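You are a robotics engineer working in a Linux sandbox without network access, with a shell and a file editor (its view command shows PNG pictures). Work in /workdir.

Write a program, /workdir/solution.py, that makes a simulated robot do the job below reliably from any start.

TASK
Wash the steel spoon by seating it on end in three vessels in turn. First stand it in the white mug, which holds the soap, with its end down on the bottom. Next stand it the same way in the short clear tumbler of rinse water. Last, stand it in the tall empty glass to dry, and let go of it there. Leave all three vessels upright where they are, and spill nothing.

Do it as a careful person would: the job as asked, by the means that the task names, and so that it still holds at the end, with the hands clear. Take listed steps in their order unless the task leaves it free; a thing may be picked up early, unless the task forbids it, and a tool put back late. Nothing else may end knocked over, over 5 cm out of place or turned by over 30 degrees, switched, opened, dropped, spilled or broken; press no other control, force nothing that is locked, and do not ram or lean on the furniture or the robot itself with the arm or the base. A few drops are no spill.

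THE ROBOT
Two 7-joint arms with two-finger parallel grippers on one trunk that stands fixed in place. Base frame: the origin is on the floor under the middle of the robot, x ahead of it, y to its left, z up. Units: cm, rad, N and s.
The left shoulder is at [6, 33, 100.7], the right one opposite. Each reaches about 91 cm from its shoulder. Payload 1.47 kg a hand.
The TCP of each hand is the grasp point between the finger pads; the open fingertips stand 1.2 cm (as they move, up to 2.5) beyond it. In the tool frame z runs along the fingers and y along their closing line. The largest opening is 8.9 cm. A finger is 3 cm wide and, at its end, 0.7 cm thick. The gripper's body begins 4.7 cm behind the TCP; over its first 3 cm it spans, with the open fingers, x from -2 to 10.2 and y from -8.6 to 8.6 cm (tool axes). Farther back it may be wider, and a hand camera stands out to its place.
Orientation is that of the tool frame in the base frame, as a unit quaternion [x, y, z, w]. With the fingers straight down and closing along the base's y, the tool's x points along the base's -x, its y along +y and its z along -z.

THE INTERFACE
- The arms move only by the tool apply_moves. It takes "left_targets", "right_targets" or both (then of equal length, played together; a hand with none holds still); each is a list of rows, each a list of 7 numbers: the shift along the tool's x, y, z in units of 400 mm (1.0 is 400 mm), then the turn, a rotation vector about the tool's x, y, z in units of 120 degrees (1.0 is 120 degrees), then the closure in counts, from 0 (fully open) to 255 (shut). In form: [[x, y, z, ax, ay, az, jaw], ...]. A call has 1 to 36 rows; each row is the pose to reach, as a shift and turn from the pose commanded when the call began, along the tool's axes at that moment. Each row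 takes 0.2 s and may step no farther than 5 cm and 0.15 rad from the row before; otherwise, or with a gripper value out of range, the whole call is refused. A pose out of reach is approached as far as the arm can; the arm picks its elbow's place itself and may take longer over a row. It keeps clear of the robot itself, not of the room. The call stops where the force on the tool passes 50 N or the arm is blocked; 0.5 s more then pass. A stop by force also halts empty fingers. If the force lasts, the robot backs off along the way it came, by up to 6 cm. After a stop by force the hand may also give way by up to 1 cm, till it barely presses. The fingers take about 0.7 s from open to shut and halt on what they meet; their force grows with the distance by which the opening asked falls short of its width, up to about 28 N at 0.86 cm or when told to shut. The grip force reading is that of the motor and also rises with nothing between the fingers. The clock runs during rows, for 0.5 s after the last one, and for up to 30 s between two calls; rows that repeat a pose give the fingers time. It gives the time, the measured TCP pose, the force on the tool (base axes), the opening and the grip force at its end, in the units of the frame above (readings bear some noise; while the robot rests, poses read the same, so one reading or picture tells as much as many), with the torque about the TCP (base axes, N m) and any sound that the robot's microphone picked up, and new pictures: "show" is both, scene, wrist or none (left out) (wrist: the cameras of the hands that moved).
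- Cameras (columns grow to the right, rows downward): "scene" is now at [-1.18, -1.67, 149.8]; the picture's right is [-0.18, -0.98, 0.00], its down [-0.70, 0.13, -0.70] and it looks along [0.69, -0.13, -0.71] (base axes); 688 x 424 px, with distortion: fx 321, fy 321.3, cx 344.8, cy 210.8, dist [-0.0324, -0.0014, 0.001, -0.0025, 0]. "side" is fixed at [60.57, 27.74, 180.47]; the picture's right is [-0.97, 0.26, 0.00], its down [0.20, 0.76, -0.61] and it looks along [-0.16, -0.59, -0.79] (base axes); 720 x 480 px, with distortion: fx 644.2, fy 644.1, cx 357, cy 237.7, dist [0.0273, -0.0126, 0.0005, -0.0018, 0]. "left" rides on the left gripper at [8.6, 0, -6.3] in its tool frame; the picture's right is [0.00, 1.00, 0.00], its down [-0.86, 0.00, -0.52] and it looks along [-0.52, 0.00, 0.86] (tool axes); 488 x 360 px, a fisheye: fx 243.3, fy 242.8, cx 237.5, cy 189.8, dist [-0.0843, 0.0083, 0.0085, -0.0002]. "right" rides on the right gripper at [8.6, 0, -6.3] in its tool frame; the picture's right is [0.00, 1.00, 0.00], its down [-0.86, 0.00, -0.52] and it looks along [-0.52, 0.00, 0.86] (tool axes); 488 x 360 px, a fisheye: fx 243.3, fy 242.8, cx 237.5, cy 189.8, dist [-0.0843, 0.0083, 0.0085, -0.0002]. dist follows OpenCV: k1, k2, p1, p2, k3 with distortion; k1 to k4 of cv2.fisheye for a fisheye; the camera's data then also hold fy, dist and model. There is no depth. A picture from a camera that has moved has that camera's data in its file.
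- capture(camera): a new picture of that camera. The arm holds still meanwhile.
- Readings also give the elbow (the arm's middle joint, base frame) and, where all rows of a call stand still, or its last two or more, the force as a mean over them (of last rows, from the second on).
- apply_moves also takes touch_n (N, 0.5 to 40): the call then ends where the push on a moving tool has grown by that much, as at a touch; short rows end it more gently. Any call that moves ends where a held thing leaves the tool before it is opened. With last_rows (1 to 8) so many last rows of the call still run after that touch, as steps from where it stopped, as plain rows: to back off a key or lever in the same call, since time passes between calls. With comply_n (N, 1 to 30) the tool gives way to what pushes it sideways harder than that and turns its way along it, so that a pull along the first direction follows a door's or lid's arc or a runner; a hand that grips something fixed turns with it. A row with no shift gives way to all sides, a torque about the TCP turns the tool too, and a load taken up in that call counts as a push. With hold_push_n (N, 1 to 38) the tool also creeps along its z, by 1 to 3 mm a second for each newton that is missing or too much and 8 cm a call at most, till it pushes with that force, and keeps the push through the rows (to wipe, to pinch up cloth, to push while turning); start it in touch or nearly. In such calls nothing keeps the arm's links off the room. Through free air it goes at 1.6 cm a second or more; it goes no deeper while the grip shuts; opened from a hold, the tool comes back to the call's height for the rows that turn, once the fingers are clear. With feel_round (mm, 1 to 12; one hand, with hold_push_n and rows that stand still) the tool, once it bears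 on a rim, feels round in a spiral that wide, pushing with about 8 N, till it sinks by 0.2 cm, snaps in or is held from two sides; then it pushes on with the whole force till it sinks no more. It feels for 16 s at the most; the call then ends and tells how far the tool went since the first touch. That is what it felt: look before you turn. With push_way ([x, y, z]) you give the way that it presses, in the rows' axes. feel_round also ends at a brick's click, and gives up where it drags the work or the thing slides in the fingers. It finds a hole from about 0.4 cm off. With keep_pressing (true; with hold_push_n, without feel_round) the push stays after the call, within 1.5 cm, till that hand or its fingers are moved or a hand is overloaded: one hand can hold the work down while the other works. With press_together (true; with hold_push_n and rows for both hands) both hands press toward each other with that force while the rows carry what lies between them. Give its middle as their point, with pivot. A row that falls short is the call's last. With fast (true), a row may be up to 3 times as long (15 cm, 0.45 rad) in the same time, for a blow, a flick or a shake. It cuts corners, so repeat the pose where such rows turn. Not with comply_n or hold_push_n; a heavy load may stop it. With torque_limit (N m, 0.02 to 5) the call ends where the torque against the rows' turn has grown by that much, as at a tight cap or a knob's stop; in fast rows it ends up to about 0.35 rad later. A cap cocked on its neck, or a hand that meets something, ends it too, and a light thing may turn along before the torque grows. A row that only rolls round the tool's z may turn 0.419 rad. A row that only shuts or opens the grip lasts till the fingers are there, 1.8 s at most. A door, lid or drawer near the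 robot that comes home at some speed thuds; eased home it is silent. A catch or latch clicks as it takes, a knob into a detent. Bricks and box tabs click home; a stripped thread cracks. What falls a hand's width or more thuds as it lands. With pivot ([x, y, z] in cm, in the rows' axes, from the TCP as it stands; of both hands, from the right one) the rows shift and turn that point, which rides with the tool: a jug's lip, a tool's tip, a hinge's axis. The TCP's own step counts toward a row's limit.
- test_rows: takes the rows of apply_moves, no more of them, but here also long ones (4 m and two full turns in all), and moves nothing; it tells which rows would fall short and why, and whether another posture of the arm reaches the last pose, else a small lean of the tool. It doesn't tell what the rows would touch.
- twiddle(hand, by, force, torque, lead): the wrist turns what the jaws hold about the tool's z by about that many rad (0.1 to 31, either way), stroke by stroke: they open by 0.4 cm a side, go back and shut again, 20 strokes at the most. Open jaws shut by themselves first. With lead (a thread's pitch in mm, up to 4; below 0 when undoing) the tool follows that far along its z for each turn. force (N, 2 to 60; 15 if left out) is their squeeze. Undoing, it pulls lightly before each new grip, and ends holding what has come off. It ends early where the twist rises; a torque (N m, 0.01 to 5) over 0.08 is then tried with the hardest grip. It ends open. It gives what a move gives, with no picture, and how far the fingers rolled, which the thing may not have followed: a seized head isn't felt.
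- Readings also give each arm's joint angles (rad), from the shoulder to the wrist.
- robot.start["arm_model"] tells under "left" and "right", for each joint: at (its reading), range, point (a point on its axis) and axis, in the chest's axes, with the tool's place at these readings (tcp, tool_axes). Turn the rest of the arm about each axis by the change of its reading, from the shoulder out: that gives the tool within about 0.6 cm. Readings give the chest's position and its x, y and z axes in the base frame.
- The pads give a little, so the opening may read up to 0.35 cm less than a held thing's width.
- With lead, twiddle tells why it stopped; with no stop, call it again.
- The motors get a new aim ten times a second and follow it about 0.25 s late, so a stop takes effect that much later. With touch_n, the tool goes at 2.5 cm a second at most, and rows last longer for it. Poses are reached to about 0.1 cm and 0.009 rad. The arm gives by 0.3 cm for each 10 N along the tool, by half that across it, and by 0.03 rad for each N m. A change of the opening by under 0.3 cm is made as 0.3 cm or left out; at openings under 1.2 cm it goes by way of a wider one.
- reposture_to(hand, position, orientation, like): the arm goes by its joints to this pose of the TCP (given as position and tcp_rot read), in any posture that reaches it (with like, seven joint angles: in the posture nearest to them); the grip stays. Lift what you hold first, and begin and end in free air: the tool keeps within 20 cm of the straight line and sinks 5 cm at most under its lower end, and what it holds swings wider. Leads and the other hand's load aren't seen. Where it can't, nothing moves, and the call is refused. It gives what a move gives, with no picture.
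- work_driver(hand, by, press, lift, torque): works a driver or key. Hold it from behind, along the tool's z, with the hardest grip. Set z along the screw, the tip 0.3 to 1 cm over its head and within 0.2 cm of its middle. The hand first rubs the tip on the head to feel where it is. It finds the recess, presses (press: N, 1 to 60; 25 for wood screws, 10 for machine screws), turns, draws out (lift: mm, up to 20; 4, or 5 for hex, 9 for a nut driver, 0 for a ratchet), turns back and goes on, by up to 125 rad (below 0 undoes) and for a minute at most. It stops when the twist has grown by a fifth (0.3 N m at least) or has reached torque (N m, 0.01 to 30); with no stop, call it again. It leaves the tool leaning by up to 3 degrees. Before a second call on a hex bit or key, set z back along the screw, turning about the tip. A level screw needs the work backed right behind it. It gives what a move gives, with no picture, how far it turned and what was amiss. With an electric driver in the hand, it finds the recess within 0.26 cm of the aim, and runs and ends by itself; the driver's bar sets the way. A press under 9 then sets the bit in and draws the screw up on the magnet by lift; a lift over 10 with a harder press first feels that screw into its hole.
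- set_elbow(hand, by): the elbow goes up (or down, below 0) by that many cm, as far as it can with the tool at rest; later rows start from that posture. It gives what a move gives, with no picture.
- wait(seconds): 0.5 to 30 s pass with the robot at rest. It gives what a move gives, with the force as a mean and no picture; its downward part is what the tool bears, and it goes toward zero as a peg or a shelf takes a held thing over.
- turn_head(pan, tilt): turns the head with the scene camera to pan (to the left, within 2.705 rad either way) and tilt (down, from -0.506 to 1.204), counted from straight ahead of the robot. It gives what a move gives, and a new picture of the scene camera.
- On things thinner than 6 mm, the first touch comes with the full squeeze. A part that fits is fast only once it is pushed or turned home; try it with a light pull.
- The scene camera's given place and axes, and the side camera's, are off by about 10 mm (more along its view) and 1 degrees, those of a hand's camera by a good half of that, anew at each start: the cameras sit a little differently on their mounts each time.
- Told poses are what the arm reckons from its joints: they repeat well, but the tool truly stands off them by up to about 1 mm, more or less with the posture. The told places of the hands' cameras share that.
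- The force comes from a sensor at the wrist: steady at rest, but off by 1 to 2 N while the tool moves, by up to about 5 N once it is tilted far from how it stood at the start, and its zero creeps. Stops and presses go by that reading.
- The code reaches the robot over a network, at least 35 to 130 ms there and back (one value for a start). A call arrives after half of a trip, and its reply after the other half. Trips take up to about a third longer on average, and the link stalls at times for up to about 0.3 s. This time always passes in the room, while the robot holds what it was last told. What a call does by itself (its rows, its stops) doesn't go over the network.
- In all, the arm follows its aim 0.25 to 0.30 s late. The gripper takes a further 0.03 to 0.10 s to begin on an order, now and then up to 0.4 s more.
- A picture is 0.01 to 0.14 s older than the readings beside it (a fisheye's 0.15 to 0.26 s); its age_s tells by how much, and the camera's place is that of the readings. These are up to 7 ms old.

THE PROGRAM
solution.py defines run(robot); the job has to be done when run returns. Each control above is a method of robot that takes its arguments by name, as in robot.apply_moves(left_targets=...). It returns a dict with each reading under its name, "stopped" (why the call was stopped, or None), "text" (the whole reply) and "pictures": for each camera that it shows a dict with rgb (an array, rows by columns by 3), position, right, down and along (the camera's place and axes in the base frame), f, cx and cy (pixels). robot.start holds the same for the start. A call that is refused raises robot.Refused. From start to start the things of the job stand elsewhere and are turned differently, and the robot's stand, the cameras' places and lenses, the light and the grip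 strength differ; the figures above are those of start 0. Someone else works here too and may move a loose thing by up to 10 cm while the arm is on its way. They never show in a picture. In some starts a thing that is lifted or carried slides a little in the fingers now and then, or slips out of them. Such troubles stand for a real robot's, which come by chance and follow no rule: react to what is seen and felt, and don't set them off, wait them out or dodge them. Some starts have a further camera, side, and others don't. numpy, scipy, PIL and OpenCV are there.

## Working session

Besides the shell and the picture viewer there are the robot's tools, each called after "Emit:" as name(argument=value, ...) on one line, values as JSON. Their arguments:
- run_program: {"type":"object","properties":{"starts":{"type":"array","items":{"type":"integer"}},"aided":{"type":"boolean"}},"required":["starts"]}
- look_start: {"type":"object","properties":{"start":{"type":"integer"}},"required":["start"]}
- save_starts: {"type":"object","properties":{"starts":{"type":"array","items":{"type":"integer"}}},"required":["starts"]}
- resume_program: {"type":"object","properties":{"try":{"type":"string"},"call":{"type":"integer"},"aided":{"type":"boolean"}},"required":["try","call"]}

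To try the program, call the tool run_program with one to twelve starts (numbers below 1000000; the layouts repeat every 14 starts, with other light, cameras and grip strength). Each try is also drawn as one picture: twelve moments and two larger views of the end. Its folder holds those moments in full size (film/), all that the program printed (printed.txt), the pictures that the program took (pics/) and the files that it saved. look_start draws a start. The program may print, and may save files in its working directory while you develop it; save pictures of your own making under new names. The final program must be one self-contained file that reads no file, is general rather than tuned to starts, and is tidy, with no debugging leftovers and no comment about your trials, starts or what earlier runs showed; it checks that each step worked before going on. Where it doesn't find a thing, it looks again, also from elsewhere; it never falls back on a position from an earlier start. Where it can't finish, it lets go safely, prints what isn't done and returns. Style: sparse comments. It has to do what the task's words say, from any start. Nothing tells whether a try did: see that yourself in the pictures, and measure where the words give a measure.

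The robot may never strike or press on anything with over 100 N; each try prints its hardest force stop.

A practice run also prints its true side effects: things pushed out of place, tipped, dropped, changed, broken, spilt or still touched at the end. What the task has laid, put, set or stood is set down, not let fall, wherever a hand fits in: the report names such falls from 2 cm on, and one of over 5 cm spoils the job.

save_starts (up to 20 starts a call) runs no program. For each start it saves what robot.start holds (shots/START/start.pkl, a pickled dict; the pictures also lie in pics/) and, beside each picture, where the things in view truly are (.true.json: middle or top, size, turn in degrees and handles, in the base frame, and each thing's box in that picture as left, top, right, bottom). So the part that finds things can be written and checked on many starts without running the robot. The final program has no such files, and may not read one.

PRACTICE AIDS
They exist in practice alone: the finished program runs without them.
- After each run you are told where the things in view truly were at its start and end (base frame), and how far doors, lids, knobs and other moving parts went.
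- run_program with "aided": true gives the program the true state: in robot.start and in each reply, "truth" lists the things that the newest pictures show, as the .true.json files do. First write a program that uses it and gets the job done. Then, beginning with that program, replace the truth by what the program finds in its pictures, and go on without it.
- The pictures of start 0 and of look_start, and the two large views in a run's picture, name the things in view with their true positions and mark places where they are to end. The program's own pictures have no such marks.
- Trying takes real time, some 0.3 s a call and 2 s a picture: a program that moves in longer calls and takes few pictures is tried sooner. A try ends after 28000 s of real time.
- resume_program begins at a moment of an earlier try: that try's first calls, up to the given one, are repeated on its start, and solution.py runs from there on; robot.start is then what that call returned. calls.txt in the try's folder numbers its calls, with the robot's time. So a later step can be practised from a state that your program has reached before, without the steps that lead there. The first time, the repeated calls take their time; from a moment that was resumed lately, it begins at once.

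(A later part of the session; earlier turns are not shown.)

Emit:
run_program(starts=[28,29,30,31,32,33,34,35,36,37,38,39])

```text
start 28: the program ran to its end; ended at 361 s after 268 calls; force stops 0; side effects: none; picture: runs/017_start28/film.png
truly, at the start (base frame, cm): spoon middle [68.9, -17.5, 92.4], turned -6.0 degrees; mug middle [48.5, -27.3, 96.2], turned 85.0 degrees; tumbler middle [47.4, -12.6, 96.1], turned -142.0 degrees; tall glass middle [65.6, -30.2, 99.0], turned 143.0 degrees; black pot middle [55.6, 19.5, 96.8], turned -163.0 degrees
truly, at the end (base frame, cm): spoon middle [64.9, -28.4, 101.9], turned -68.0 degrees; mug middle [48.5, -27.3, 96.2], turned 85.0 degrees; tumbler middle [47.4, -12.6, 96.1], turned -142.0 degrees; tall glass middle [65.6, -30.2, 99.0], turned 143.0 degrees; black pot middle [55.6, 19.5, 96.8], turned -163.0 degrees; lid middle [81.2, -28.0, 111.7], turned -158.0 degrees; dishwasher program dial middle [44.5, 0.0, 79.5], turned to 0.0 degrees (shut 0.0, open 240.0); dressing bottle middle [81.2, -28.0, 101.9], turned -158.0 degrees; colander middle [80.3, 16.5, 98.5], turned -148.0 degrees
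truly, parts that move: dishwasher program dial turns from 0 (shut) to 240 (open) degrees: 0 at the start, 0 to 0 on the way, 0 at the end; dishwasher power button slides from 0 (shut) to 2 (open) mm: -0 at the start, -0 to -0 on the way, -0 at the end; lower light switch turns from 0 (shut) to 36 (open) degrees: 36 at the start, 36 to 36 on the way, 36 at the end; upper light switch turns from 0 (shut) to 36 (open) degrees: 36 at the start, 36 to 36 on the way, 36 at the end; far dish cupboard door turns from 0 (shut) to 88 (open) degrees: 0 at the start, 0 to 0 on the way, 0 at the end
Setback: the fingers did not get the spoon.
real 937 cpu 60

start 29: the program ran to its end; ended at 328 s after 238 calls; force stops 0; side effects: none; picture: runs/017_start29/film.png
truly, at the start (base frame, cm): spoon middle [62.0, -9.0, 92.4], turned -180.0 degrees; mug middle [48.6, -31.1, 96.2], turned 97.0 degrees; tumbler middle [54.5, -17.5, 96.1], turned -70.0 degrees; tall glass middle [64.2, -36.8, 99.0], turned 179.0 degrees; black pot middle [55.6, 14.5, 96.8], turned -163.0 degrees
truly, at the end (base frame, cm): spoon middle [62.5, -38.1, 101.9], turned 22.0 degrees; mug middle [48.6, -31.1, 96.2], turned 97.0 degrees; tumbler middle [54.5, -17.5, 96.1], turned -70.0 degrees; tall glass middle [64.2, -36.8, 99.0], turned 179.0 degrees; black pot middle [55.6, 14.5, 96.8], turned -163.0 degrees; colander middle [80.3, 11.5, 98.5], turned -148.0 degrees; lid middle [81.2, -33.0, 111.7], turned -158.0 degrees; dishwasher power button middle [45.4, 1.0, 78.9], slid to -0.0 (shut 0.0, open 0.2); dishwasher program dial middle [44.5, -5.0, 79.5], turned to 0.0 degrees (shut 0.0, open 240.0); dressing bottle middle [81.2, -33.0, 101.9], turned -158.0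 degrees
truly, parts that move: dishwasher program dial turns from 0 (shut) to 240 (open) degrees: 0 at the start, 0 to 0 on the way, 0 at the end; dishwasher power button slides from 0 (shut) to 2 (open) mm: -0 at the start, -0 to -0 on the way, -0 at the end; near dish cupboard door turns from 0 (shut) to 105 (open) degrees: 0 at the start, 0 to 0 on the way, 0 at the end
Setback: the fingers did not get the spoon.
real 840 cpu 60

start 30: the program ran to its end; ended at 442 s after 303 calls; force stops 0; side effects: none; picture: runs/017_start30/film.png
truly, at the start (base frame, cm): spoon middle [67.0, -4.0, 92.4], turned 180.0 degrees; mug middle [69.2, -33.1, 96.2], turned -13.0 degrees; tumbler middle [59.9, -20.3, 96.1], turned -9.0 degrees; tall glass middle [75.8, -13.6, 99.0], turned -122.0 degrees; black pot middle [60.6, 19.5, 96.8], turned -163.0 degrees
truly, at the end (base frame, cm): spoon middle [76.5, -12.0, 101.9], turned -122.0 degrees; mug middle [69.2, -33.1, 96.2], turned -13.0 degrees; tumbler middle [59.9, -20.3, 96.1], turned -9.0 degrees; tall glass middle [75.8, -13.6, 99.0], turned -122.0 degrees; black pot middle [60.6, 19.5, 96.8], turned -163.0 degrees; colander middle [85.3, 16.5, 98.5], turned -148.0 degrees; dishwasher start button middle [50.4, -28.0, 78.9], slid to -0.0 (shut 0.0, open 0.2); dishwasher power button middle [50.4, 6.0, 78.9], slid to -0.0 (shut 0.0, open 0.2); dishwasher program dial middle [49.5, 0.0, 79.5], turned to 0.0 degrees (shut 0.0, open 240.0); lid middle [86.2, -28.0, 111.7], turned -158.0 degrees; side plate middle [98.5, 13.0, 139.6], turned 180.0 degrees; lid middle [93.0, -12.0, 100.9], turned 180.0 degrees
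truly, parts that move: dishwasher program dial turns from 0 (shut) to 240 (open) degrees: 0 at the start, 0 to 0 on the way, 0 at the end; dishwasher power button slides from 0 (shut) to 2 (open) mm: -0 at the start, -0 to -0 on the way, -0 at the end; dishwasher start button slides from 0 (shut) to 2 (open) mm: -0 at the start, -0 to -0 on the way, -0 at the end; lower light switch turns from 0 (shut) to 36 (open) degrees: 36 at the start, 36 to 36 on the way, 36 at the end
Setback: the fingers did not get the spoon.
  ! 106 apply_moves 171.2 ['stopped in row 4 (right hand): the held thing left the tool; the commanded pose is now the measured one']
Setback: the spoon slipped out.
real 1100 cpu 81

start 31: the program ran to its end; ended at 429 s after 316 calls; force stops 0; side effects: none; picture: runs/017_start31/film.png
truly, at the start (base frame, cm): spoon middle [82.3, 14.1, 92.4], turned -173.0 degrees; mug middle [67.7, -9.8, 96.2], turned -5.0 degrees; tumbler middle [64.2, 10.2, 96.1], turned -94.0 degrees; tall glass middle [82.8, 2.4, 99.0], turned 53.0 degrees
truly, at the end (base frame, cm): spoon middle [82.2, 4.2, 101.8], turned -70.0 degrees; mug middle [67.7, -9.8, 96.2], turned -5.0 degrees; tumbler middle [64.2, 10.2, 96.1], turned -94.0 degrees; tall glass middle [82.8, 2.4, 99.0], turned 53.0 degrees; black pot middle [70.6, 44.5, 96.8], turned -163.0 degrees; lid middle [96.2, -3.0, 111.7], turned -158.0 degrees; dishwasher program dial middle [59.5, 25.0, 79.5], turned to 0.0 degrees (shut 0.0, open 240.0); colander middle [95.3, 41.5, 98.5], turned -148.0 degrees
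truly, parts that move: dishwasher program dial turns from 0 (shut) to 240 (open) degrees: 0 at the start, 0 to 0 on the way, 0 at the end; dishwasher start button slides from 0 (shut) to 2 (open) mm: -0 at the start, -0 to -0 on the way, -0 at the end; far dish cupboard door turns from 0 (shut) to 88 (open) degrees: 0 at the start, 0 to 0 on the way, 0 at the end
  posture off 24 [-0.43  0.01  0.41  0.    0.02  0.01 -0.02] [ 1.74 -0.04 -0.78  1.36  0.33  1.61 -0.53]
  ! 76 apply_moves 99.5 ['stopped in row 6 (left hand): the held thing left the tool; the commanded pose is now the measured one']
Setback: the spoon slipped out.
  posture off 259 [-0.    0.01 -0.07 -0.01 -0.23  0.    0.27] [ 1.37  0.52 -0.96  1.17  0.02 -0.23 -1.79]
  posture off 260 [ 0.15  0.02 -0.32  0.05 -0.3  -0.01  0.44] [ 1.53  0.19 -0.76  0.96  0.42 -0.3  -1.71]
Setback: the spoon is not seen standing in the tall glass.
real 914 cpu 68

start 32: the program ran to its end; ended at 302 s after 221 calls; force stops 0; side effects: none; picture: runs/017_start32/film.png
truly, at the start (base frame, cm): spoon middle [65.4, -23.5, 92.4], turned -13.0 degrees; mug middle [51.4, -37.0, 96.2], turned 101.0 degrees; tumbler middle [44.7, -13.1, 96.1], turned 27.0 degrees; tall glass middle [64.8, -35.2, 99.0], turned 158.0 degrees; black pot middle [50.6, 14.5, 96.8], turned -163.0 degrees
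truly, at the end (base frame, cm): spoon middle [66.0, -33.6, 101.9], turned -121.0 degrees; mug middle [51.4, -37.0, 96.2], turned 101.0 degrees; tumbler middle [44.7, -13.1, 96.1], turned 27.0 degrees; tall glass middle [64.8, -35.2, 99.0], turned 158.0 degrees; black pot middle [50.6, 14.5, 96.8], turned -163.0 degrees; lid middle [76.2, -33.0, 111.7], turned -158.0 degrees; colander middle [75.3, 11.5, 98.5], turned -148.0 degrees; dishwasher program dial middle [39.5, -5.0, 79.5], turned to 0.0 degrees (shut 0.0, open 240.0); dressing bottle middle [76.2, -33.0, 101.9], turned -158.0 degrees
truly, parts that move: dishwasher program dial turns from 0 (shut) to 240 (open) degrees: 0 at the start, 0 to 0 on the way, 0 at the end; upper light switch turns from 0 (shut) to 36 (open) degrees: 36 at the start, 36 to 36 on the way, 36 at the end
  posture off 27 [-0.3   0.    0.29 -0.    0.01  0.   -0.01] [ 0.8  -0.01 -0.45  1.53  0.15  1.53 -1.89]
real 748 cpu 54

start 33: the program ran to its end; ended at 275 s after 186 calls; force stops 0; side effects: none; picture: runs/017_start33/film.png
truly, at the start (base frame, cm): spoon middle [62.0, -4.0, 92.4], turned 180.0 degrees; mug middle [62.1, -33.5, 96.2], turned -19.0 degrees; tumbler middle [56.1, -19.6, 96.1], turned 170.0 degrees; tall glass middle [71.0, -13.8, 99.0], turned 174.0 degrees; black pot middle [55.6, 19.5, 96.8], turned -163.0 degrees
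truly, at the end (base frame, cm): spoon middle [70.6, -12.7, 101.6], turned -75.0 degrees; mug middle [62.1, -33.5, 96.2], turned -19.0 degrees; tumbler middle [56.1, -19.6, 96.1], turned 170.0 degrees; tall glass middle [71.0, -13.8, 99.0], turned 174.0 degrees; black pot middle [55.6, 19.5, 96.8], turned -163.0 degrees; lid middle [81.2, -28.0, 111.7], turned -158.0 degrees; dressing bottle middle [81.2, -28.0, 101.9], turned -158.0 degrees; colander middle [80.3, 16.5, 98.5], turned -148.0 degrees
truly, parts that move: dishwasher program dial turns from 0 (shut) to 240 (open) degrees: 0 at the start, 0 to 0 on the way, 0 at the end; dishwasher power button slides from 0 (shut) to 2 (open) mm: -0 at the start, -0 to -0 on the way, -0 at the end; dishwasher start button slides from 0 (shut) to 2 (open) mm: -0 at the start, -0 to -0 on the way, -0 at the end
  ! 79 reposture_to 115.3 ['the left upper arm leant on something, up to 33 N', 'stopped (left hand): the arm was blocked (upper arm on the other arm); the commanded pose is now the measured one']
Setback: the right arm was stopped: stopped (left hand): the arm was blocked (upper arm on the other arm); the commanded pose is now the measured one.
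  ! 80 apply_moves 119.8 ['the left upper arm leant on something, up to 5 N']
real 668 cpu 51

start 34: the program ran to its end; ended at 247 s after 171 calls; force stops 0; side effects: none; picture: runs/017_start34/film.png
truly, at the start (base frame, cm): spoon middle [62.0, -9.0, 92.4], turned -180.0 degrees; mug middle [51.4, -35.3, 96.2], turned 7.0 degrees; tumbler middle [53.2, -20.0, 96.1], turned 96.0 degrees; tall glass middle [67.7, -29.8, 99.0], turned 114.0 degrees; black pot middle [55.6, 14.5, 96.8], turned -163.0 degrees
truly, at the end (base frame, cm): spoon middle [66.1, -31.2, 101.9], turned 28.0 degrees; mug middle [51.4, -35.3, 96.2], turned 7.0 degrees; tumbler middle [53.2, -20.0, 96.1], turned 96.0 degrees; tall glass middle [67.7, -29.8, 99.0], turned 114.0 degrees; black pot middle [55.6, 14.5, 96.8], turned -163.0 degrees; colander middle [80.3, 11.5, 98.5], turned -148.0 degrees; dishwasher power button middle [45.4, 1.0, 78.9], slid to -0.0 (shut 0.0, open 0.2); dishwasher program dial middle [44.5, -5.0, 79.5], turned to 0.0 degrees (shut 0.0, open 240.0); lid middle [81.2, -33.0, 111.7], turned -158.0 degrees
truly, parts that move: dishwasher program dial turns from 0 (shut) to 240 (open) degrees: 0 at the start, 0 to 0 on the way, 0 at the end; dishwasher power button slides from 0 (shut) to 2 (open) mm: -0 at the start, -0 to -0 on the way, -0 at the end; far dish cupboard door turns from 0 (shut) to 88 (open) degrees: 0 at the start, 0 to 0 on the way, 0 at the end; near dish cupboard door turns from 0 (shut) to 105 (open) degrees: 0 at the start, 0 to 0 on the way, 0 at the end
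  posture off 34 [-0.28 -0.    0.28  0.    0.01 -0.   -0.  ] [ 0.37 -0.02 -0.04  1.61 -0.1   1.31  0.08]
real 620 cpu 47

start 35: the program ran to its end; ended at 318 s after 225 calls; force stops 0; side effects: none; picture: runs/017_start35/film.png
truly, at the start (base frame, cm): spoon middle [62.0, -4.0, 92.4], turned -180.0 degrees; mug middle [53.7, -32.9, 96.2], turned 132.0 degrees; tumbler middle [56.8, -18.8, 96.1], turned -145.0 degrees; tall glass middle [77.2, -15.6, 99.0], turned 6.0 degrees; black pot middle [55.6, 19.5, 96.8], turned -163.0 degrees
truly, at the end (base frame, cm): spoon middle [76.5, -13.7, 101.9], turned -67.0 degrees; mug middle [53.7, -32.9, 96.2], turned 132.0 degrees; tumbler middle [56.8, -18.8, 96.1], turned -145.0 degrees; tall glass middle [77.2, -15.6, 99.0], turned 6.0 degrees; black pot middle [55.6, 19.5, 96.8], turned -163.0 degrees; colander middle [80.3, 16.5, 98.5], turned -148.0 degrees; lid middle [81.2, -28.0, 111.7], turned -158.0 degrees; dishwasher power button middle [45.4, 6.0, 78.9], slid to -0.0 (shut 0.0, open 0.2); dishwasher program dial middle [44.5, 0.0, 79.5], turned to 0.0 degrees (shut 0.0, open 240.0); dressing bottle middle [81.2, -28.0, 101.9], turned -158.0 degrees; dishwasher start button middle [45.4, -28.0, 78.9], slid to -0.0 (shut 0.0, open 0.2)
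truly, parts that move: dishwasher program dial turns from 0 (shut) to 240 (open) degrees: 0 at the start, 0 to 0 on the way, 0 at the end; dishwasher power button slides from 0 (shut) to 2 (open) mm: -0 at the start, -0 to -0 on the way, -0 at the end; dishwasher start button slides from 0 (shut) to 2 (open) mm: -0 at the start, -0 to -0 on the way, -0 at the end; near dish cupboard door turns from 0 (shut) to 105 (open) degrees: 0 at the start, 0 to 0 on the way, 0 at the end; far dish cupboard door turns from 0 (shut) to 88 (open) degrees: 0 at the start, 0 to 0 on the way, 0 at the end
Setback: the spoon is not seen standing in the tall glass.
real 815 cpu 58

start 36: the program ran to its end; ended at 269 s after 189 calls; force stops 0; side effects: none; picture: runs/017_start36/film.png
truly, at the start (base frame, cm): spoon middle [67.0, -9.0, 92.4], turned 180.0 degrees; mug middle [60.1, -37.8, 96.2], turned 34.0 degrees; tumbler middle [54.2, -20.6, 96.1], turned -173.0 degrees; tall glass middle [71.8, -23.3, 99.0], turned 10.0 degrees; black pot middle [60.6, 14.5, 96.8], turned -163.0 degrees
truly, at the end (base frame, cm): spoon middle [73.3, -22.2, 101.8], turned -131.0 degrees; mug middle [60.1, -37.8, 96.2], turned 34.0 degrees; tumbler middle [54.2, -20.6, 96.1], turned -173.0 degrees; tall glass middle [71.8, -23.3, 99.0], turned 10.0 degrees; black pot middle [60.6, 14.5, 96.8], turned -163.0 degrees; lid middle [86.2, -33.0, 111.7], turned -158.0 degrees; dishwasher program dial middle [49.5, -5.0, 79.5], turned to 0.0 degrees (shut 0.0, open 240.0); dressing bottle middle [86.2, -33.0, 101.9], turned -158.0 degrees
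truly, parts that move: dishwasher program dial turns from 0 (shut) to 240 (open) degrees: 0 at the start, 0 to 0 on the way, 0 at the end; near dish cupboard door turns from 0 (shut) to 105 (open) degrees: 0 at the start, 0 to 0 on the way, 0 at the end; far dish cupboard door turns from 0 (shut) to 88 (open) degrees: 0 at the start, 0 to 0 on the way, 0 at the end

real 665 cpu 47

start 37: the program ran to its end; ended at 250 s after 177 calls; force stops 0; side effects: none; picture: runs/017_start37/film.png
truly, at the start (base frame, cm): spoon middle [71.7, -9.7, 92.4], turned 0.0 degrees; mug middle [49.4, -34.9, 96.2], turned 72.0 degrees; tumbler middle [56.2, -20.8, 96.1], turned -136.0 degrees; tall glass middle [63.5, -34.1, 99.0], turned 121.0 degrees; black pot middle [55.6, 14.5, 96.8], turned -163.0 degrees
truly, at the end (base frame, cm): spoon middle [64.9, -32.9, 101.9], turned -121.0 degrees; mug middle [49.4, -34.9, 96.2], turned 72.0 degrees; tumbler middle [56.2, -20.8, 96.1], turned -136.0 degrees; tall glass middle [63.6, -34.3, 99.0], turned 120.0 degrees; black pot middle [55.6, 14.5, 96.8], turned -163.0 degrees; colander middle [80.3, 11.5, 98.5], turned -148.0 degrees; dishwasher power button middle [45.4, 1.0, 78.9], slid to -0.0 (shut 0.0, open 0.2); dishwasher program dial middle [44.5, -5.0, 79.5], turned to 0.0 degrees (shut 0.0, open 240.0); dishwasher start button middle [45.4, -33.0, 78.9], slid to -0.0 (shut 0.0, open 0.2); lid middle [81.2, -33.0, 111.7], turned -158.0 degrees; lid middle [88.0, -17.0, 100.9], turned 180.0 degrees
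truly, parts that move: dishwasher program dial turns from 0 (shut) to 240 (open) degrees: 0 at the start, 0 to 0 on the way, 0 at the end; dishwasher power button slides from 0 (shut) to 2 (open) mm: -0 at the start, -0 to -0 on the way, -0 at the end; dishwasher start button slides from 0 (shut) to 2 (open) mm: -0 at the start, -0 to -0 on the way, -0 at the end

real 637 cpu 45

start 38: the program ran to its end; ended at 269 s after 190 calls; force stops 0; side effects: none; picture: runs/017_start38/film.png
truly, at the start (base frame, cm): spoon middle [66.0, -5.1, 92.4], turned 2.0 degrees; mug middle [53.7, -24.6, 96.2], turned -106.0 degrees; tumbler middle [50.5, -6.5, 96.1], turned 88.0 degrees; tall glass middle [73.8, -16.7, 99.0], turned 146.0 degrees; black pot middle [60.6, 19.5, 96.8], turned -163.0 degrees
truly, at the end (base frame, cm): spoon middle [73.4, -15.4, 101.7], turned -80.0 degrees; mug middle [53.7, -24.6, 96.2], turned -106.0 degrees; tumbler middle [50.5, -6.5, 96.1], turned 88.0 degrees; tall glass middle [73.8, -16.7, 99.0], turned 146.0 degrees; black pot middle [60.6, 19.5, 96.8], turned -163.0 degrees; lid middle [86.2, -28.0, 111.7], turned -158.0 degrees; dressing bottle middle [86.2, -28.0, 101.9], turned -158.0 degrees; dishwasher program dial middle [49.5, 0.0, 79.5], turned to 0.0 degrees (shut 0.0, open 240.0); colander middle [85.3, 16.5, 98.5], turned -148.0 degrees
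truly, parts that move: dishwasher program dial turns from 0 (shut) to 240 (open) degrees: 0 at the start, 0 to 0 on the way, 0 at the end

real 660 cpu 46

start 39: the program ran to its end; ended at 335 s after 240 calls; force stops 0; side effects: none; picture: runs/017_start39/film.png
truly, at the start (base frame, cm): spoon middle [56.5, -8.3, 92.4], turned -179.0 degrees; mug middle [63.6, -31.5, 96.2], turned -63.0 degrees; tumbler middle [56.3, -17.7, 96.1], turned -114.0 degrees; tall glass middle [74.4, -17.7, 99.0], turned -88.0 degrees; black pot middle [55.6, 19.5, 96.8], turned -163.0 degrees
truly, at the end (base frame, cm): spoon middle [73.5, -19.5, 101.9], turned 64.0 degrees; mug middle [63.6, -31.5, 96.2], turned -63.0 degrees; tumbler middle [56.3, -17.7, 96.1], turned -114.0 degrees; tall glass middle [74.4, -17.7, 99.0], turned -88.0 degrees; black pot middle [55.6, 19.5, 96.8], turned -163.0 degrees; colander middle [80.3, 16.5, 98.5], turned -148.0 degrees; lid middle [81.2, -28.0, 111.7], turned -158.0 degrees; dishwasher power button middle [45.4, 6.0, 78.9], slid to -0.0 (shut 0.0, open 0.2); dressing bottle middle [81.2, -28.0, 101.9], turned -158.0 degrees; dishwasher program dial middle [44.5, 0.0, 79.5], turned to 0.0 degrees (shut 0.0, open 240.0); side plate middle [93.5, 13.0, 139.6], turned 180.0 degrees; dishwasher start button middle [45.4, -28.0, 78.9], slid to -0.0 (shut 0.0, open 0.2); lid middle [88.0, -12.0, 100.9], turned 180.0 degrees
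truly, parts that move: dishwasher program dial turns from 0 (shut) to 240 (open) degrees: 0 at the start, 0 to 0 on the way, 0 at the end; dishwasher power button slides from 0 (shut) to 2 (open) mm: -0 at the start, -0 to -0 on the way, -0 at the end; dishwasher start button slides from 0 (shut) to 2 (open) mm: -0 at the start, -0 to -0 on the way, -0 at the end; far dish cupboard door turns from 0 (shut) to 88 (open) degrees: 0 at the start, 0 to 0 on the way, 0 at the end; near dish cupboard door turns from 0 (shut) to 105 (open) degrees: 0 at the start, 0 to 0 on the way, 0 at the end; freezer door turns from 0 (shut) to 78 (open) degrees: 0 at the start, 0 to 0 on the way, 0 at the end
Setback: the fingers did not get the spoon.
real 882 cpu 59
```

```bash
cd /workdir/runs; for i in 33 28 29 30 31 39; do echo "=== $i"; grep -v "rings\|light\|cap\|rolls\|calibration\|lying\|rim" 017_start$i/out.txt | cut -c1-170; done
```

```text
=== 33
[51] room [ 42.38 -37.88] 0.0 [ 60.23 -32.97] [ 56.08 -19.47] [ 70.78 -13.72]
[51] spoon 0.55 [61.88 -3.96 92.75] [-1.   -0.    0.01] 1.0
[51] picker 4.22 left [-0.2   0.03 -0.98  9.19 -0.06  2.76]
[58] still there 0.39 0.13
[61] touched 0.02
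[64] still there 0.4 0.07
[66] gap 0.84
[67] meeting 5.04 [14.46 23.66 30.64 22.22 31.47 15.26]
  ! 79 reposture_to 115.3 ['the left upper arm leant on something, up to 33 N', 'stopped (left hand): the arm was blocked (upper arm on the other arm); the commanded pose
Setback: the right arm was stopped: stopped (left hand): the arm was blocked (upper arm on the other arm); the commanded pose is now the measured one.
[79] meeting 4.64 [ 6.91 30.15 30.54 21.83 32.33 19.12]
  ! 80 apply_moves 119.8 ['the left upper arm leant on something, up to 5 N']
[96] held 0.5 0.96 [ 9.15 -0.3   1.92] 0.84
[99] taken 0.44 0.84 [-1.2  2.   0.8] [-0.06 -0.07  0.01]
[101] dip mug 0.49 right [ 1.65  0.13 -1.48  1.53 -0.53  1.34 -1.85]
[120] held 0.55 1.27 [2.06 0.67 0.26] 0.4
[123] bottom -0.11 stopped in row 17 (r [-0.8  0.5  1. ]
[128] dip tumbler 0.06 right [ 1.67  0.23 -1.27  1.45 -0.5   1.51 -1.74]
[142] held 0.54 0.41 [2.09 0.6  0.28] 0.4
[145] bottom -0.11 stopped in row 16 (r [-0.6  0.5  1. ]
[150] dip tall glass 1.82 right [ 0.77  0.44 -0.59  0.95 -0.1   1.19 -2.62]
[164] held 0.45 0.31 [1.96 0.6  0.26] 0.4
[167] bottom 0.01 stopped in row 15 (r [-1.5 -0.2  1.7]
[179] standing 0.28
=== 28
[45] room [ 42.38 -38.12] 0.0 [ 48.28 -29.27] [ 47.43 -12.57] [ 65.58 -30.47]
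[45] spoon 0.57 [ 68.89 -17.62  92.77] [ 1.  -0.1  0. ] 1.0
[45] picker 5.93 right [ 0.19 -0.04 -0.98 10.83  0.08  2.74]
[54] still there 0.5 0.05
[57] touched -0.04
[60] still there 0.16 9.42
[60] gap 2.79
Setback: the fingers did not get the spoon.
[118] room [ 42.38 -38.12] 0.0 [ 48.28 -29.27] [ 47.53 -12.62] [ 65.48 -30.42]
[118] spoon 0.49 [ 76.16 -14.49  92.74] [ 1.   -0.03  0.  ] 0.99
[118] picker 6.97 right [ 0.37 -0.12 -0.92  9.96  0.25  2.89]
[132] still there 0.43 0.18
[135] touched 0.01
[138] still there 0.41 0.32
[140] gap 0.71
[141] meeting 6.52 [13.23 26.54 19.52 31.77 29.7  17.46]
[159] held 0.48 0.56 [10.29 -0.05  2.02] 0.71
[162] taken 0.36 0.71 [2.  2.1 2.2] [ 0.03  0.05 -0.01]
[164] dip mug 0.99 left [ 0.11  0.56  1.03  1.5  -1.15  0.16 -2.42]
[189] held 0.56 0.45 [2.06 0.02 0.12] 0.36
[192] bottom 0.1 stopped in row 15 (l [1.  2.2 1.3]
[197] dip tumbler 0.34 left [-0.46  0.54  1.87  1.9  -1.78  1.28 -1.53]
[216] held 0.55 0.16 [1.97 0.06 0.07] 0.36
[219] bottom -0.04 stopped in row 16 (l [ 0.5  1.1 -0.7]
[224] dip tall glass 3.65 left [ 0.59  0.83  0.45  0.77 -0.74  0.28 -2.63]
[245] held 0.53 0.22 [2.08 0.23 0.13] 0.36
[248] bottom 0.18 stopped in row 15 (l [0.8 2.  1.1]
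[262] standing 0.42
=== 29
[43] room [ 42.37 -43.11] 0.01 [ 48.72 -33.05] [ 54.57 -17.39] [ 64.41 -36.94]
[43] spoon 0.53 [61.96 -8.96 92.75] [-1.   -0.    0.01] 1.0
[43] picker 4.61 left [-0.2   0.02 -0.98 10.18 -0.03  2.76]
[53] still there 0.42 0.16
[56] touched 0.41
[56] gap 2.81
Setback: the fingers did not get the spoon.
[100] room [ 42.37 -43.11] 0.01 [ 48.82 -33.04] [ 54.57 -17.34] [ 64.41 -36.94]
[100] spoon 0.47 [68.62 -7.76 92.87] [-1.    0.01  0.01] 0.97
[100] picker 4.73 left [-0.38 -0.23 -0.89 10.06  0.45  2.71]
[108] still there 0.46 0.35
[111] touched 0.04
[114] still there 0.39 0.34
[116] gap 0.78
[117] meeting 5.73 [18.16 21.21 23.43 15.91 34.86 10.53]
[144] held 0.36 0.73 [9.95 0.05 2.41] 0.78
[147] taken 0.41 0.7 [1.8 1.4 1.8] [-0.05 -0.03 -0.06]
[149] dip mug 0.32 right [-0.72 -0.34  0.96  1.78 -0.59  1.54 -1.62]
[166] held 0.53 0.69 [ 2.16 -0.58  0.13] 0.41
[169] bottom 0.19 stopped in row 13 (r [1.1 0.2 0.5]
[174] dip tumbler 0.11 right [-0.95 -0.24  1.42  1.63 -0.58  1.38 -1.72]
[187] held 0.58 0.74 [ 1.87  0.03 -0.  ] 0.41
[190] bottom -0.13 stopped in row 17 (r [ 0.9 -0.2  0.2]
[195] dip tall glass 1.4 right [-1.66 -0.23  1.64  1.47 -0.48  1.13 -2.08]
[209] held 0.5 0.4 [ 2.06 -0.08  0.01] 0.41
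[212] bottom 0.07 stopped in row 14 (r [ 0.9  0.2 -0.1]
[232] standing 0.39
=== 30
[44] room [ 47.38 -38.12] 0.0 [ 67.38 -33.02] [ 59.93 -20.47] [ 75.68 -13.82]
[44] spoon 0.5 [66.98 -4.13 92.76] [-1.    0.    0.01] 1.0
[44] picker 5.04 left [-0.38  0.02 -0.92  9.07 -0.04  2.9 ]
[51] still there 0.4 0.12
[54] touched 0.02
[57] still there 0.08 1.3
[57] gap 2.81
Setback: the fingers did not get the spoon.
[96] room [ 47.38 -38.12] 0.0 [ 67.38 -33.02] [ 59.93 -20.37] [ 75.58 -13.77]
[96] spoon 0.59 [58.67 -1.02 92.74] [-1.   -0.09  0.  ] 0.97
[96] pull 4.62 right [-0. -7.  0.] [ 0.2   0.34 -0.92]
[101] still there 0.42 0.06
[104] touched -0.15
  ! 106 apply_moves 171.2 ['stopped in row 4 (right hand): the held thing left the tool; the commanded pose is now the measured one']
Setback: the spoon slipped out.
[148] room [ 47.38 -38.12] 0.0 [ 67.38 -33.02] [ 59.93 -20.37] [ 75.53 -13.77]
[148] spoon 0.59 [58.6  -7.63 92.76] [-1.   -0.02  0.01] 0.97
[148] picker 3.09 left [-0.2   0.25 -0.95 10.18 -0.44  2.68]
[161] still there 0.46 0.07
[164] touched 0.03
[167] still there 0.4 0.07
[169] gap 0.76
[170] meeting 6.37 [ 9.51 23.26 28.   24.41 32.31 20.64]
[201] held 0.49 0.49 [ 9.86 -0.16  2.08] 0.76
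[204] taken 0.44 0.76 [-1.1  2.1  1. ] [-0.08 -0.22  0.08]
[206] dip mug 0.42 right [-1.9  -0.52  1.79  1.4  -0.26  1.15 -2.  ]
[224] held 0.59 0.52 [2.33 0.35 0.18] 0.39
[227] bottom 0.05 stopped in row 15 (r [-0.6 -0.4  0.3]
[232] dip tumbler 0.11 right [-1.6  -0.34  1.93  1.45 -0.55  1.39 -1.74]
[248] held 0.62 0.42 [ 2.12 -0.01  0.13] 0.39
[251] bottom -0.15 stopped in row 16 (r [-0.5 -0.4  0.2]
[256] dip tall glass 1.84 right [-2.31 -0.49  2.44  1.03 -0.12  0.94 -2.61]
[271] held 0.48 0.44 [ 2.41  0.21 -0.02] 0.39
[274] bottom 0.14 stopped in row 15 (r [-0.1  0.   0.7]
[294] standing 0.21
=== 31
  posture off 24 [-0.43  0.01  0.41  0.    0.02  0.01 -0.02] [ 1.74 -0.04 -0.78  1.36  0.33  1.61 -0.53]
[51] room [ 57.13 -12.89] -0.01 [65.81 -9.83] [64.16 10.24] [82.73  2.25]
[51] spoon 0.45 [82.25 14.09 92.78] [-0.99 -0.11  0.  ] 1.0
[51] picker 6.67 left [-0.53  0.   -0.85 10.56 -0.    2.9 ]
[67] still there 0.48 0.21
[70] touched 0.02
[73] still there 0.45 0.22
[75] gap 0.73
  ! 76 apply_moves 99.5 ['stopped in row 6 (left hand): the held thing left the tool; the commanded pose is now the measured one']
Setback: the spoon slipped out.
[124] room [ 57.13 -12.89] -0.01 [65.76 -9.83] [64.11 10.34] [82.53  2.4 ]
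[124] spoon 0.49 [82.68 13.73 92.82] [-1.   -0.08  0.  ] 0.96
[124] picker 7.17 left [-0.53  0.23 -0.81 10.56 -0.51  2.79]
[134] still there 0.47 0.1
[137] touched 0.04
[140] still there 0.47 0.13
[142] gap 0.73
[143] meeting 6.18 [ 9.21 29.26 13.84 19.91 36.55 27.63]
[171] held 0.58 0.65 [10.07 -0.43  2.27] 0.73
[174] taken 0.41 0.68 [-2.7  2.2  0. ] [-0.02 -0.2   0.03]
[176] dip mug 0.85 right [ 1.52  0.66 -1.24  1.36 -0.58  1.13 -1.69]
[203] held 0.59 0.93 [2.6  0.28 0.25] 0.35
[206] bottom 0.4 stopped in row 11 (r [-0.1  0.9  0.7]
[211] dip tumbler 0.14 right [ 1.47  0.57 -0.9   1.33 -0.81  0.79 -1.73]
[225] held 0.58 1.82 [2.45 1.24 0.05] 0.32
[228] bottom 0.06 stopped in row 14 (r [-0.1  1.   0.6]
[233] dip tall glass 2.96 right [ 0.92  0.84 -0.91  0.96 -0.35  0.24 -2.19]
[248] held 0.62 0.39 [ 2.6   1.51 -0.01] 0.32
[251] bottom 0.14 stopped in row 14 (r [-0.3  0.8  0.9]
  posture off 259 [-0.    0.01 -0.07 -0.01 -0.23  0.    0.27] [ 1.37  0.52 -0.96  1.17  0.02 -0.23 -1.79]
  posture off 260 [ 0.15  0.02 -0.32  0.05 -0.3  -0.01  0.44] [ 1.53  0.19 -0.76  0.96  0.42 -0.3  -1.71]
[267] standing 0.2
Setback: the spoon is not seen standing in the tall glass.
[312] room [ 57.13 -12.89] -0.01 [65.76 -9.78] [64.16 10.29] [82.63  2.25]
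[312] spoon 0.17 [71.08 10.1  91.67] [-0.41  0.91  0.04] -0.94
[312] in vessel tall glass 0.3 [ 82.56   3.31 101.56] [ 0.12 -0.3  -0.95]
=== 39
[45] room [ 42.38 -38.12] 0.0 [ 62.73 -30.12] [ 56.38 -17.72] [ 74.38 -17.77]
[45] spoon 0.59 [56.48 -8.36 92.76] [-1.   -0.01  0.01] 1.0
[45] picker 6.96 left [-0.54  0.05 -0.84 10.56 -0.1   2.92]
[55] still there 0.39 0.11
[57] touched 2.48
[57] gap 2.75
Setback: the fingers did not get the spoon.
[99] room [ 42.38 -38.12] 0.0 [ 62.73 -30.12] [ 56.33 -17.82] [ 74.08 -17.67]
[99] spoon 0.55 [ 63.96 -10.65  92.77] [-1. -0.  0.] 1.0
[99] picker 5.83 right [-0.    0.03 -1.   10.51 -0.04  2.5 ]
[113] still there 0.41 0.16
[116] touched 0.02
[119] still there 0.45 0.09
[121] gap 0.72
[122] meeting 5.54 [ 5.73 36.97 23.03 22.9  29.08 22.18]
[142] held 0.55 0.47 [10.22  0.15  1.61] 0.72
[145] taken 0.36 0.72 [ 0.  -0.1  0.6] [-0.05  0.07  0.01]
[147] dip mug 1.34 left [-1.94 -0.84  2.47  0.89 -0.    0.35 -2.61]
[170] held 0.58 1.11 [1.59 0.94 0.21] 0.36
[173] bottom -0.41 stopped in row 18 (l [-0.3 -0.3  0.2]
[178] dip tumbler 0.36 left [-1.42 -0.33  2.17  1.6  -0.97  0.47 -1.76]
[195] held 0.56 1.07 [2.19 0.14 0.13] 0.36
[198] bottom 0.14 stopped in row 15 (l [-0.5 -0.3  0.5]
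[203] dip tall glass 2.7 left [-2.13 -0.71  2.52  1.02 -0.37  0.19 -2.41]
[217] held 0.51 0.34 [2.22 0.19 0.14] 0.36
[220] bottom 0.31 stopped in row 12 (l [-0.3  0.1  0.8]
[235] standing 0.27
```

```bash
cd /workdir/runs; grep -H "standing\|in vessel" 017_start*/out.txt | cut -c1-150; sed -n 70,84p 017_start33/calls.txt | cut -c1-260; cat ../dev/e26.py ../dev/e36.py
```

```text
017_start28/out.txt:[262] standing 0.42
017_start29/out.txt:[232] standing 0.39
017_start30/out.txt:[294] standing 0.21
017_start31/out.txt:[267] standing 0.2
017_start31/out.txt:Setback: the spoon is not seen standing in the tall glass.
017_start31/out.txt:[312] in vessel tall glass 0.3 [ 82.56   3.31 101.56] [ 0.12 -0.3  -0.95]
017_start32/out.txt:[214] standing 0.4
017_start33/out.txt:[179] standing 0.28
017_start34/out.txt:[165] standing 0.43
017_start35/out.txt:[177] standing 0.2
017_start35/out.txt:Setback: the spoon is not seen standing in the tall glass.
017_start35/out.txt:[221] in vessel tall glass 0.26 [ 76.73 -14.07 101.9 ] [ 0.09 -0.21 -0.97]
017_start36/out.txt:[183] standing 0.47
017_start37/out.txt:[172] standing 0.33
017_start38/out.txt:[184] standing 0.22
017_start39/out.txt:[235] standing 0.27
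70 101.0 s reposture_to
71 103.3 s reposture_to
72 104.8 s reposture_to
73 105.9 s reposture_to
74 107.0 s reposture_to
75 108.2 s reposture_to
76 110.9 s reposture_to
77 112.0 s reposture_to
78 114.0 s reposture_to
79 115.3 s reposture_to
80 119.8 s apply_moves
81 120.9 s reposture_to
82 122.0 s reposture_to
83 123.1 s reposture_to
84 124.9 s reposture_to
from lib import *
D=pickle.load(open('post.pkl','rb')) if os.path.exists('post.pkl') else {}
for f in sorted(glob.glob('/workdir/runs/*/log.pkl')):
    run=f.split('/')[-2]
    if run in D or run<'005': continue
    L=pickle.load(open(f,'rb')); log=L[0] if isinstance(L,tuple) else L; last=log[0][2]; D[run]=[]
    for n,(name,k,r) in enumerate(log):
        if name=='reposture_to':
            h=k['hand']; o='left' if h=='right' else 'right'
            D[run].append((n,h,np.array(last[h+'_joint angles']),np.array(k['like']),np.array(r[h+'_joint angles']),np.array(r[o+'_joint angles']),r['time']-last['time']))
        if 'left_position' in r: last=r
pickle.dump(D,open('post.pkl','wb'))
A={h:Arm(h,start(0)) for h in ('left','right')}; rows=[]
for run in D:
    for n,h,q0,like,q,qo,dt in D[run]:
        a=A[h]; F=a.frames(like); c,r=a.balls(like,4); o=A['left' if h=='right' else 'right']
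        rows.append((np.abs(q-like).max(),norm(a.frames(q)[3][:3,3]-F[3][:3,3]),run,n,h[0],like,F[3][:3,3].round(0),(ball_distance(c,HEAD_BALLS[:,:3],HEAD_BALLS[:,3])-r).min(),(ball_distance(c,*o.balls(qo,4))-r).min(),a.swivel(like)))
print(len(rows)); P=lambda R:[print('%.2f %.1f'%x[:2],*x[2:7],'head %.1f other %.1f sw %.2f'%x[7:]) for x in R]
P(sorted(rows,key=lambda x:-x[1])[:22]); print(); P(sorted([x for x in rows if x[1]<2],key=lambda x:x[7])[:14])
pickle.dump(rows,open('rows.pkl','wb'))
from lib import *; from slim import slim
D=slim(); A={h:Arm(h,start(0)) for h in ('left','right')}; near=[]
for run,log in D.items():
    for n,(name,k,r) in enumerate(log):
        if 'left_position' not in r or name=='start': continue
        ql,qr=(np.array(r[h+'_joint angles']) for h in A)
        (a,ra),(b,rb)=A['left'].balls(ql,r['left_finger_gap']),A['right'].balls(qr,r['right_finger_gap'])
        d=norm(a[:,None]-b,axis=2)-ra[:,None]-rb; L=LINK_COUNT; F=L+FINGER_COUNT
        s='link-link %.1f link-hand %.1f body-body %.1f all %.1f'%(d[:L,:L].min(),min(d[:L,L:].min(),d[L:,:L].min()),d[F:,F:].min(),d.min())
        t=[l for l in r['text'].split('\n') if 'out of reach' in l]
        if t:
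            h=t[0].split()[0]
            print(run,n,h[0],t[0].split(': ')[-1][:22],s+' %s'%(np.array(np.unravel_index(d.argmin(),d.shape)),) if 'meet' in t[0] else np.array(r[h+'_joint angles']))
        elif name in('reposture_to','apply_moves'): near.append((min(d[:L].min(),d[:,:L].min()),d[F:,F:].min(),run,n,s))
for key in (0,1):
    seen=set()
    for x in sorted(near,key=lambda x:x[key]):
        if x[2] not in seen and len(seen)<7: seen.add(x[2]); print(*x[2:])
    print()
```

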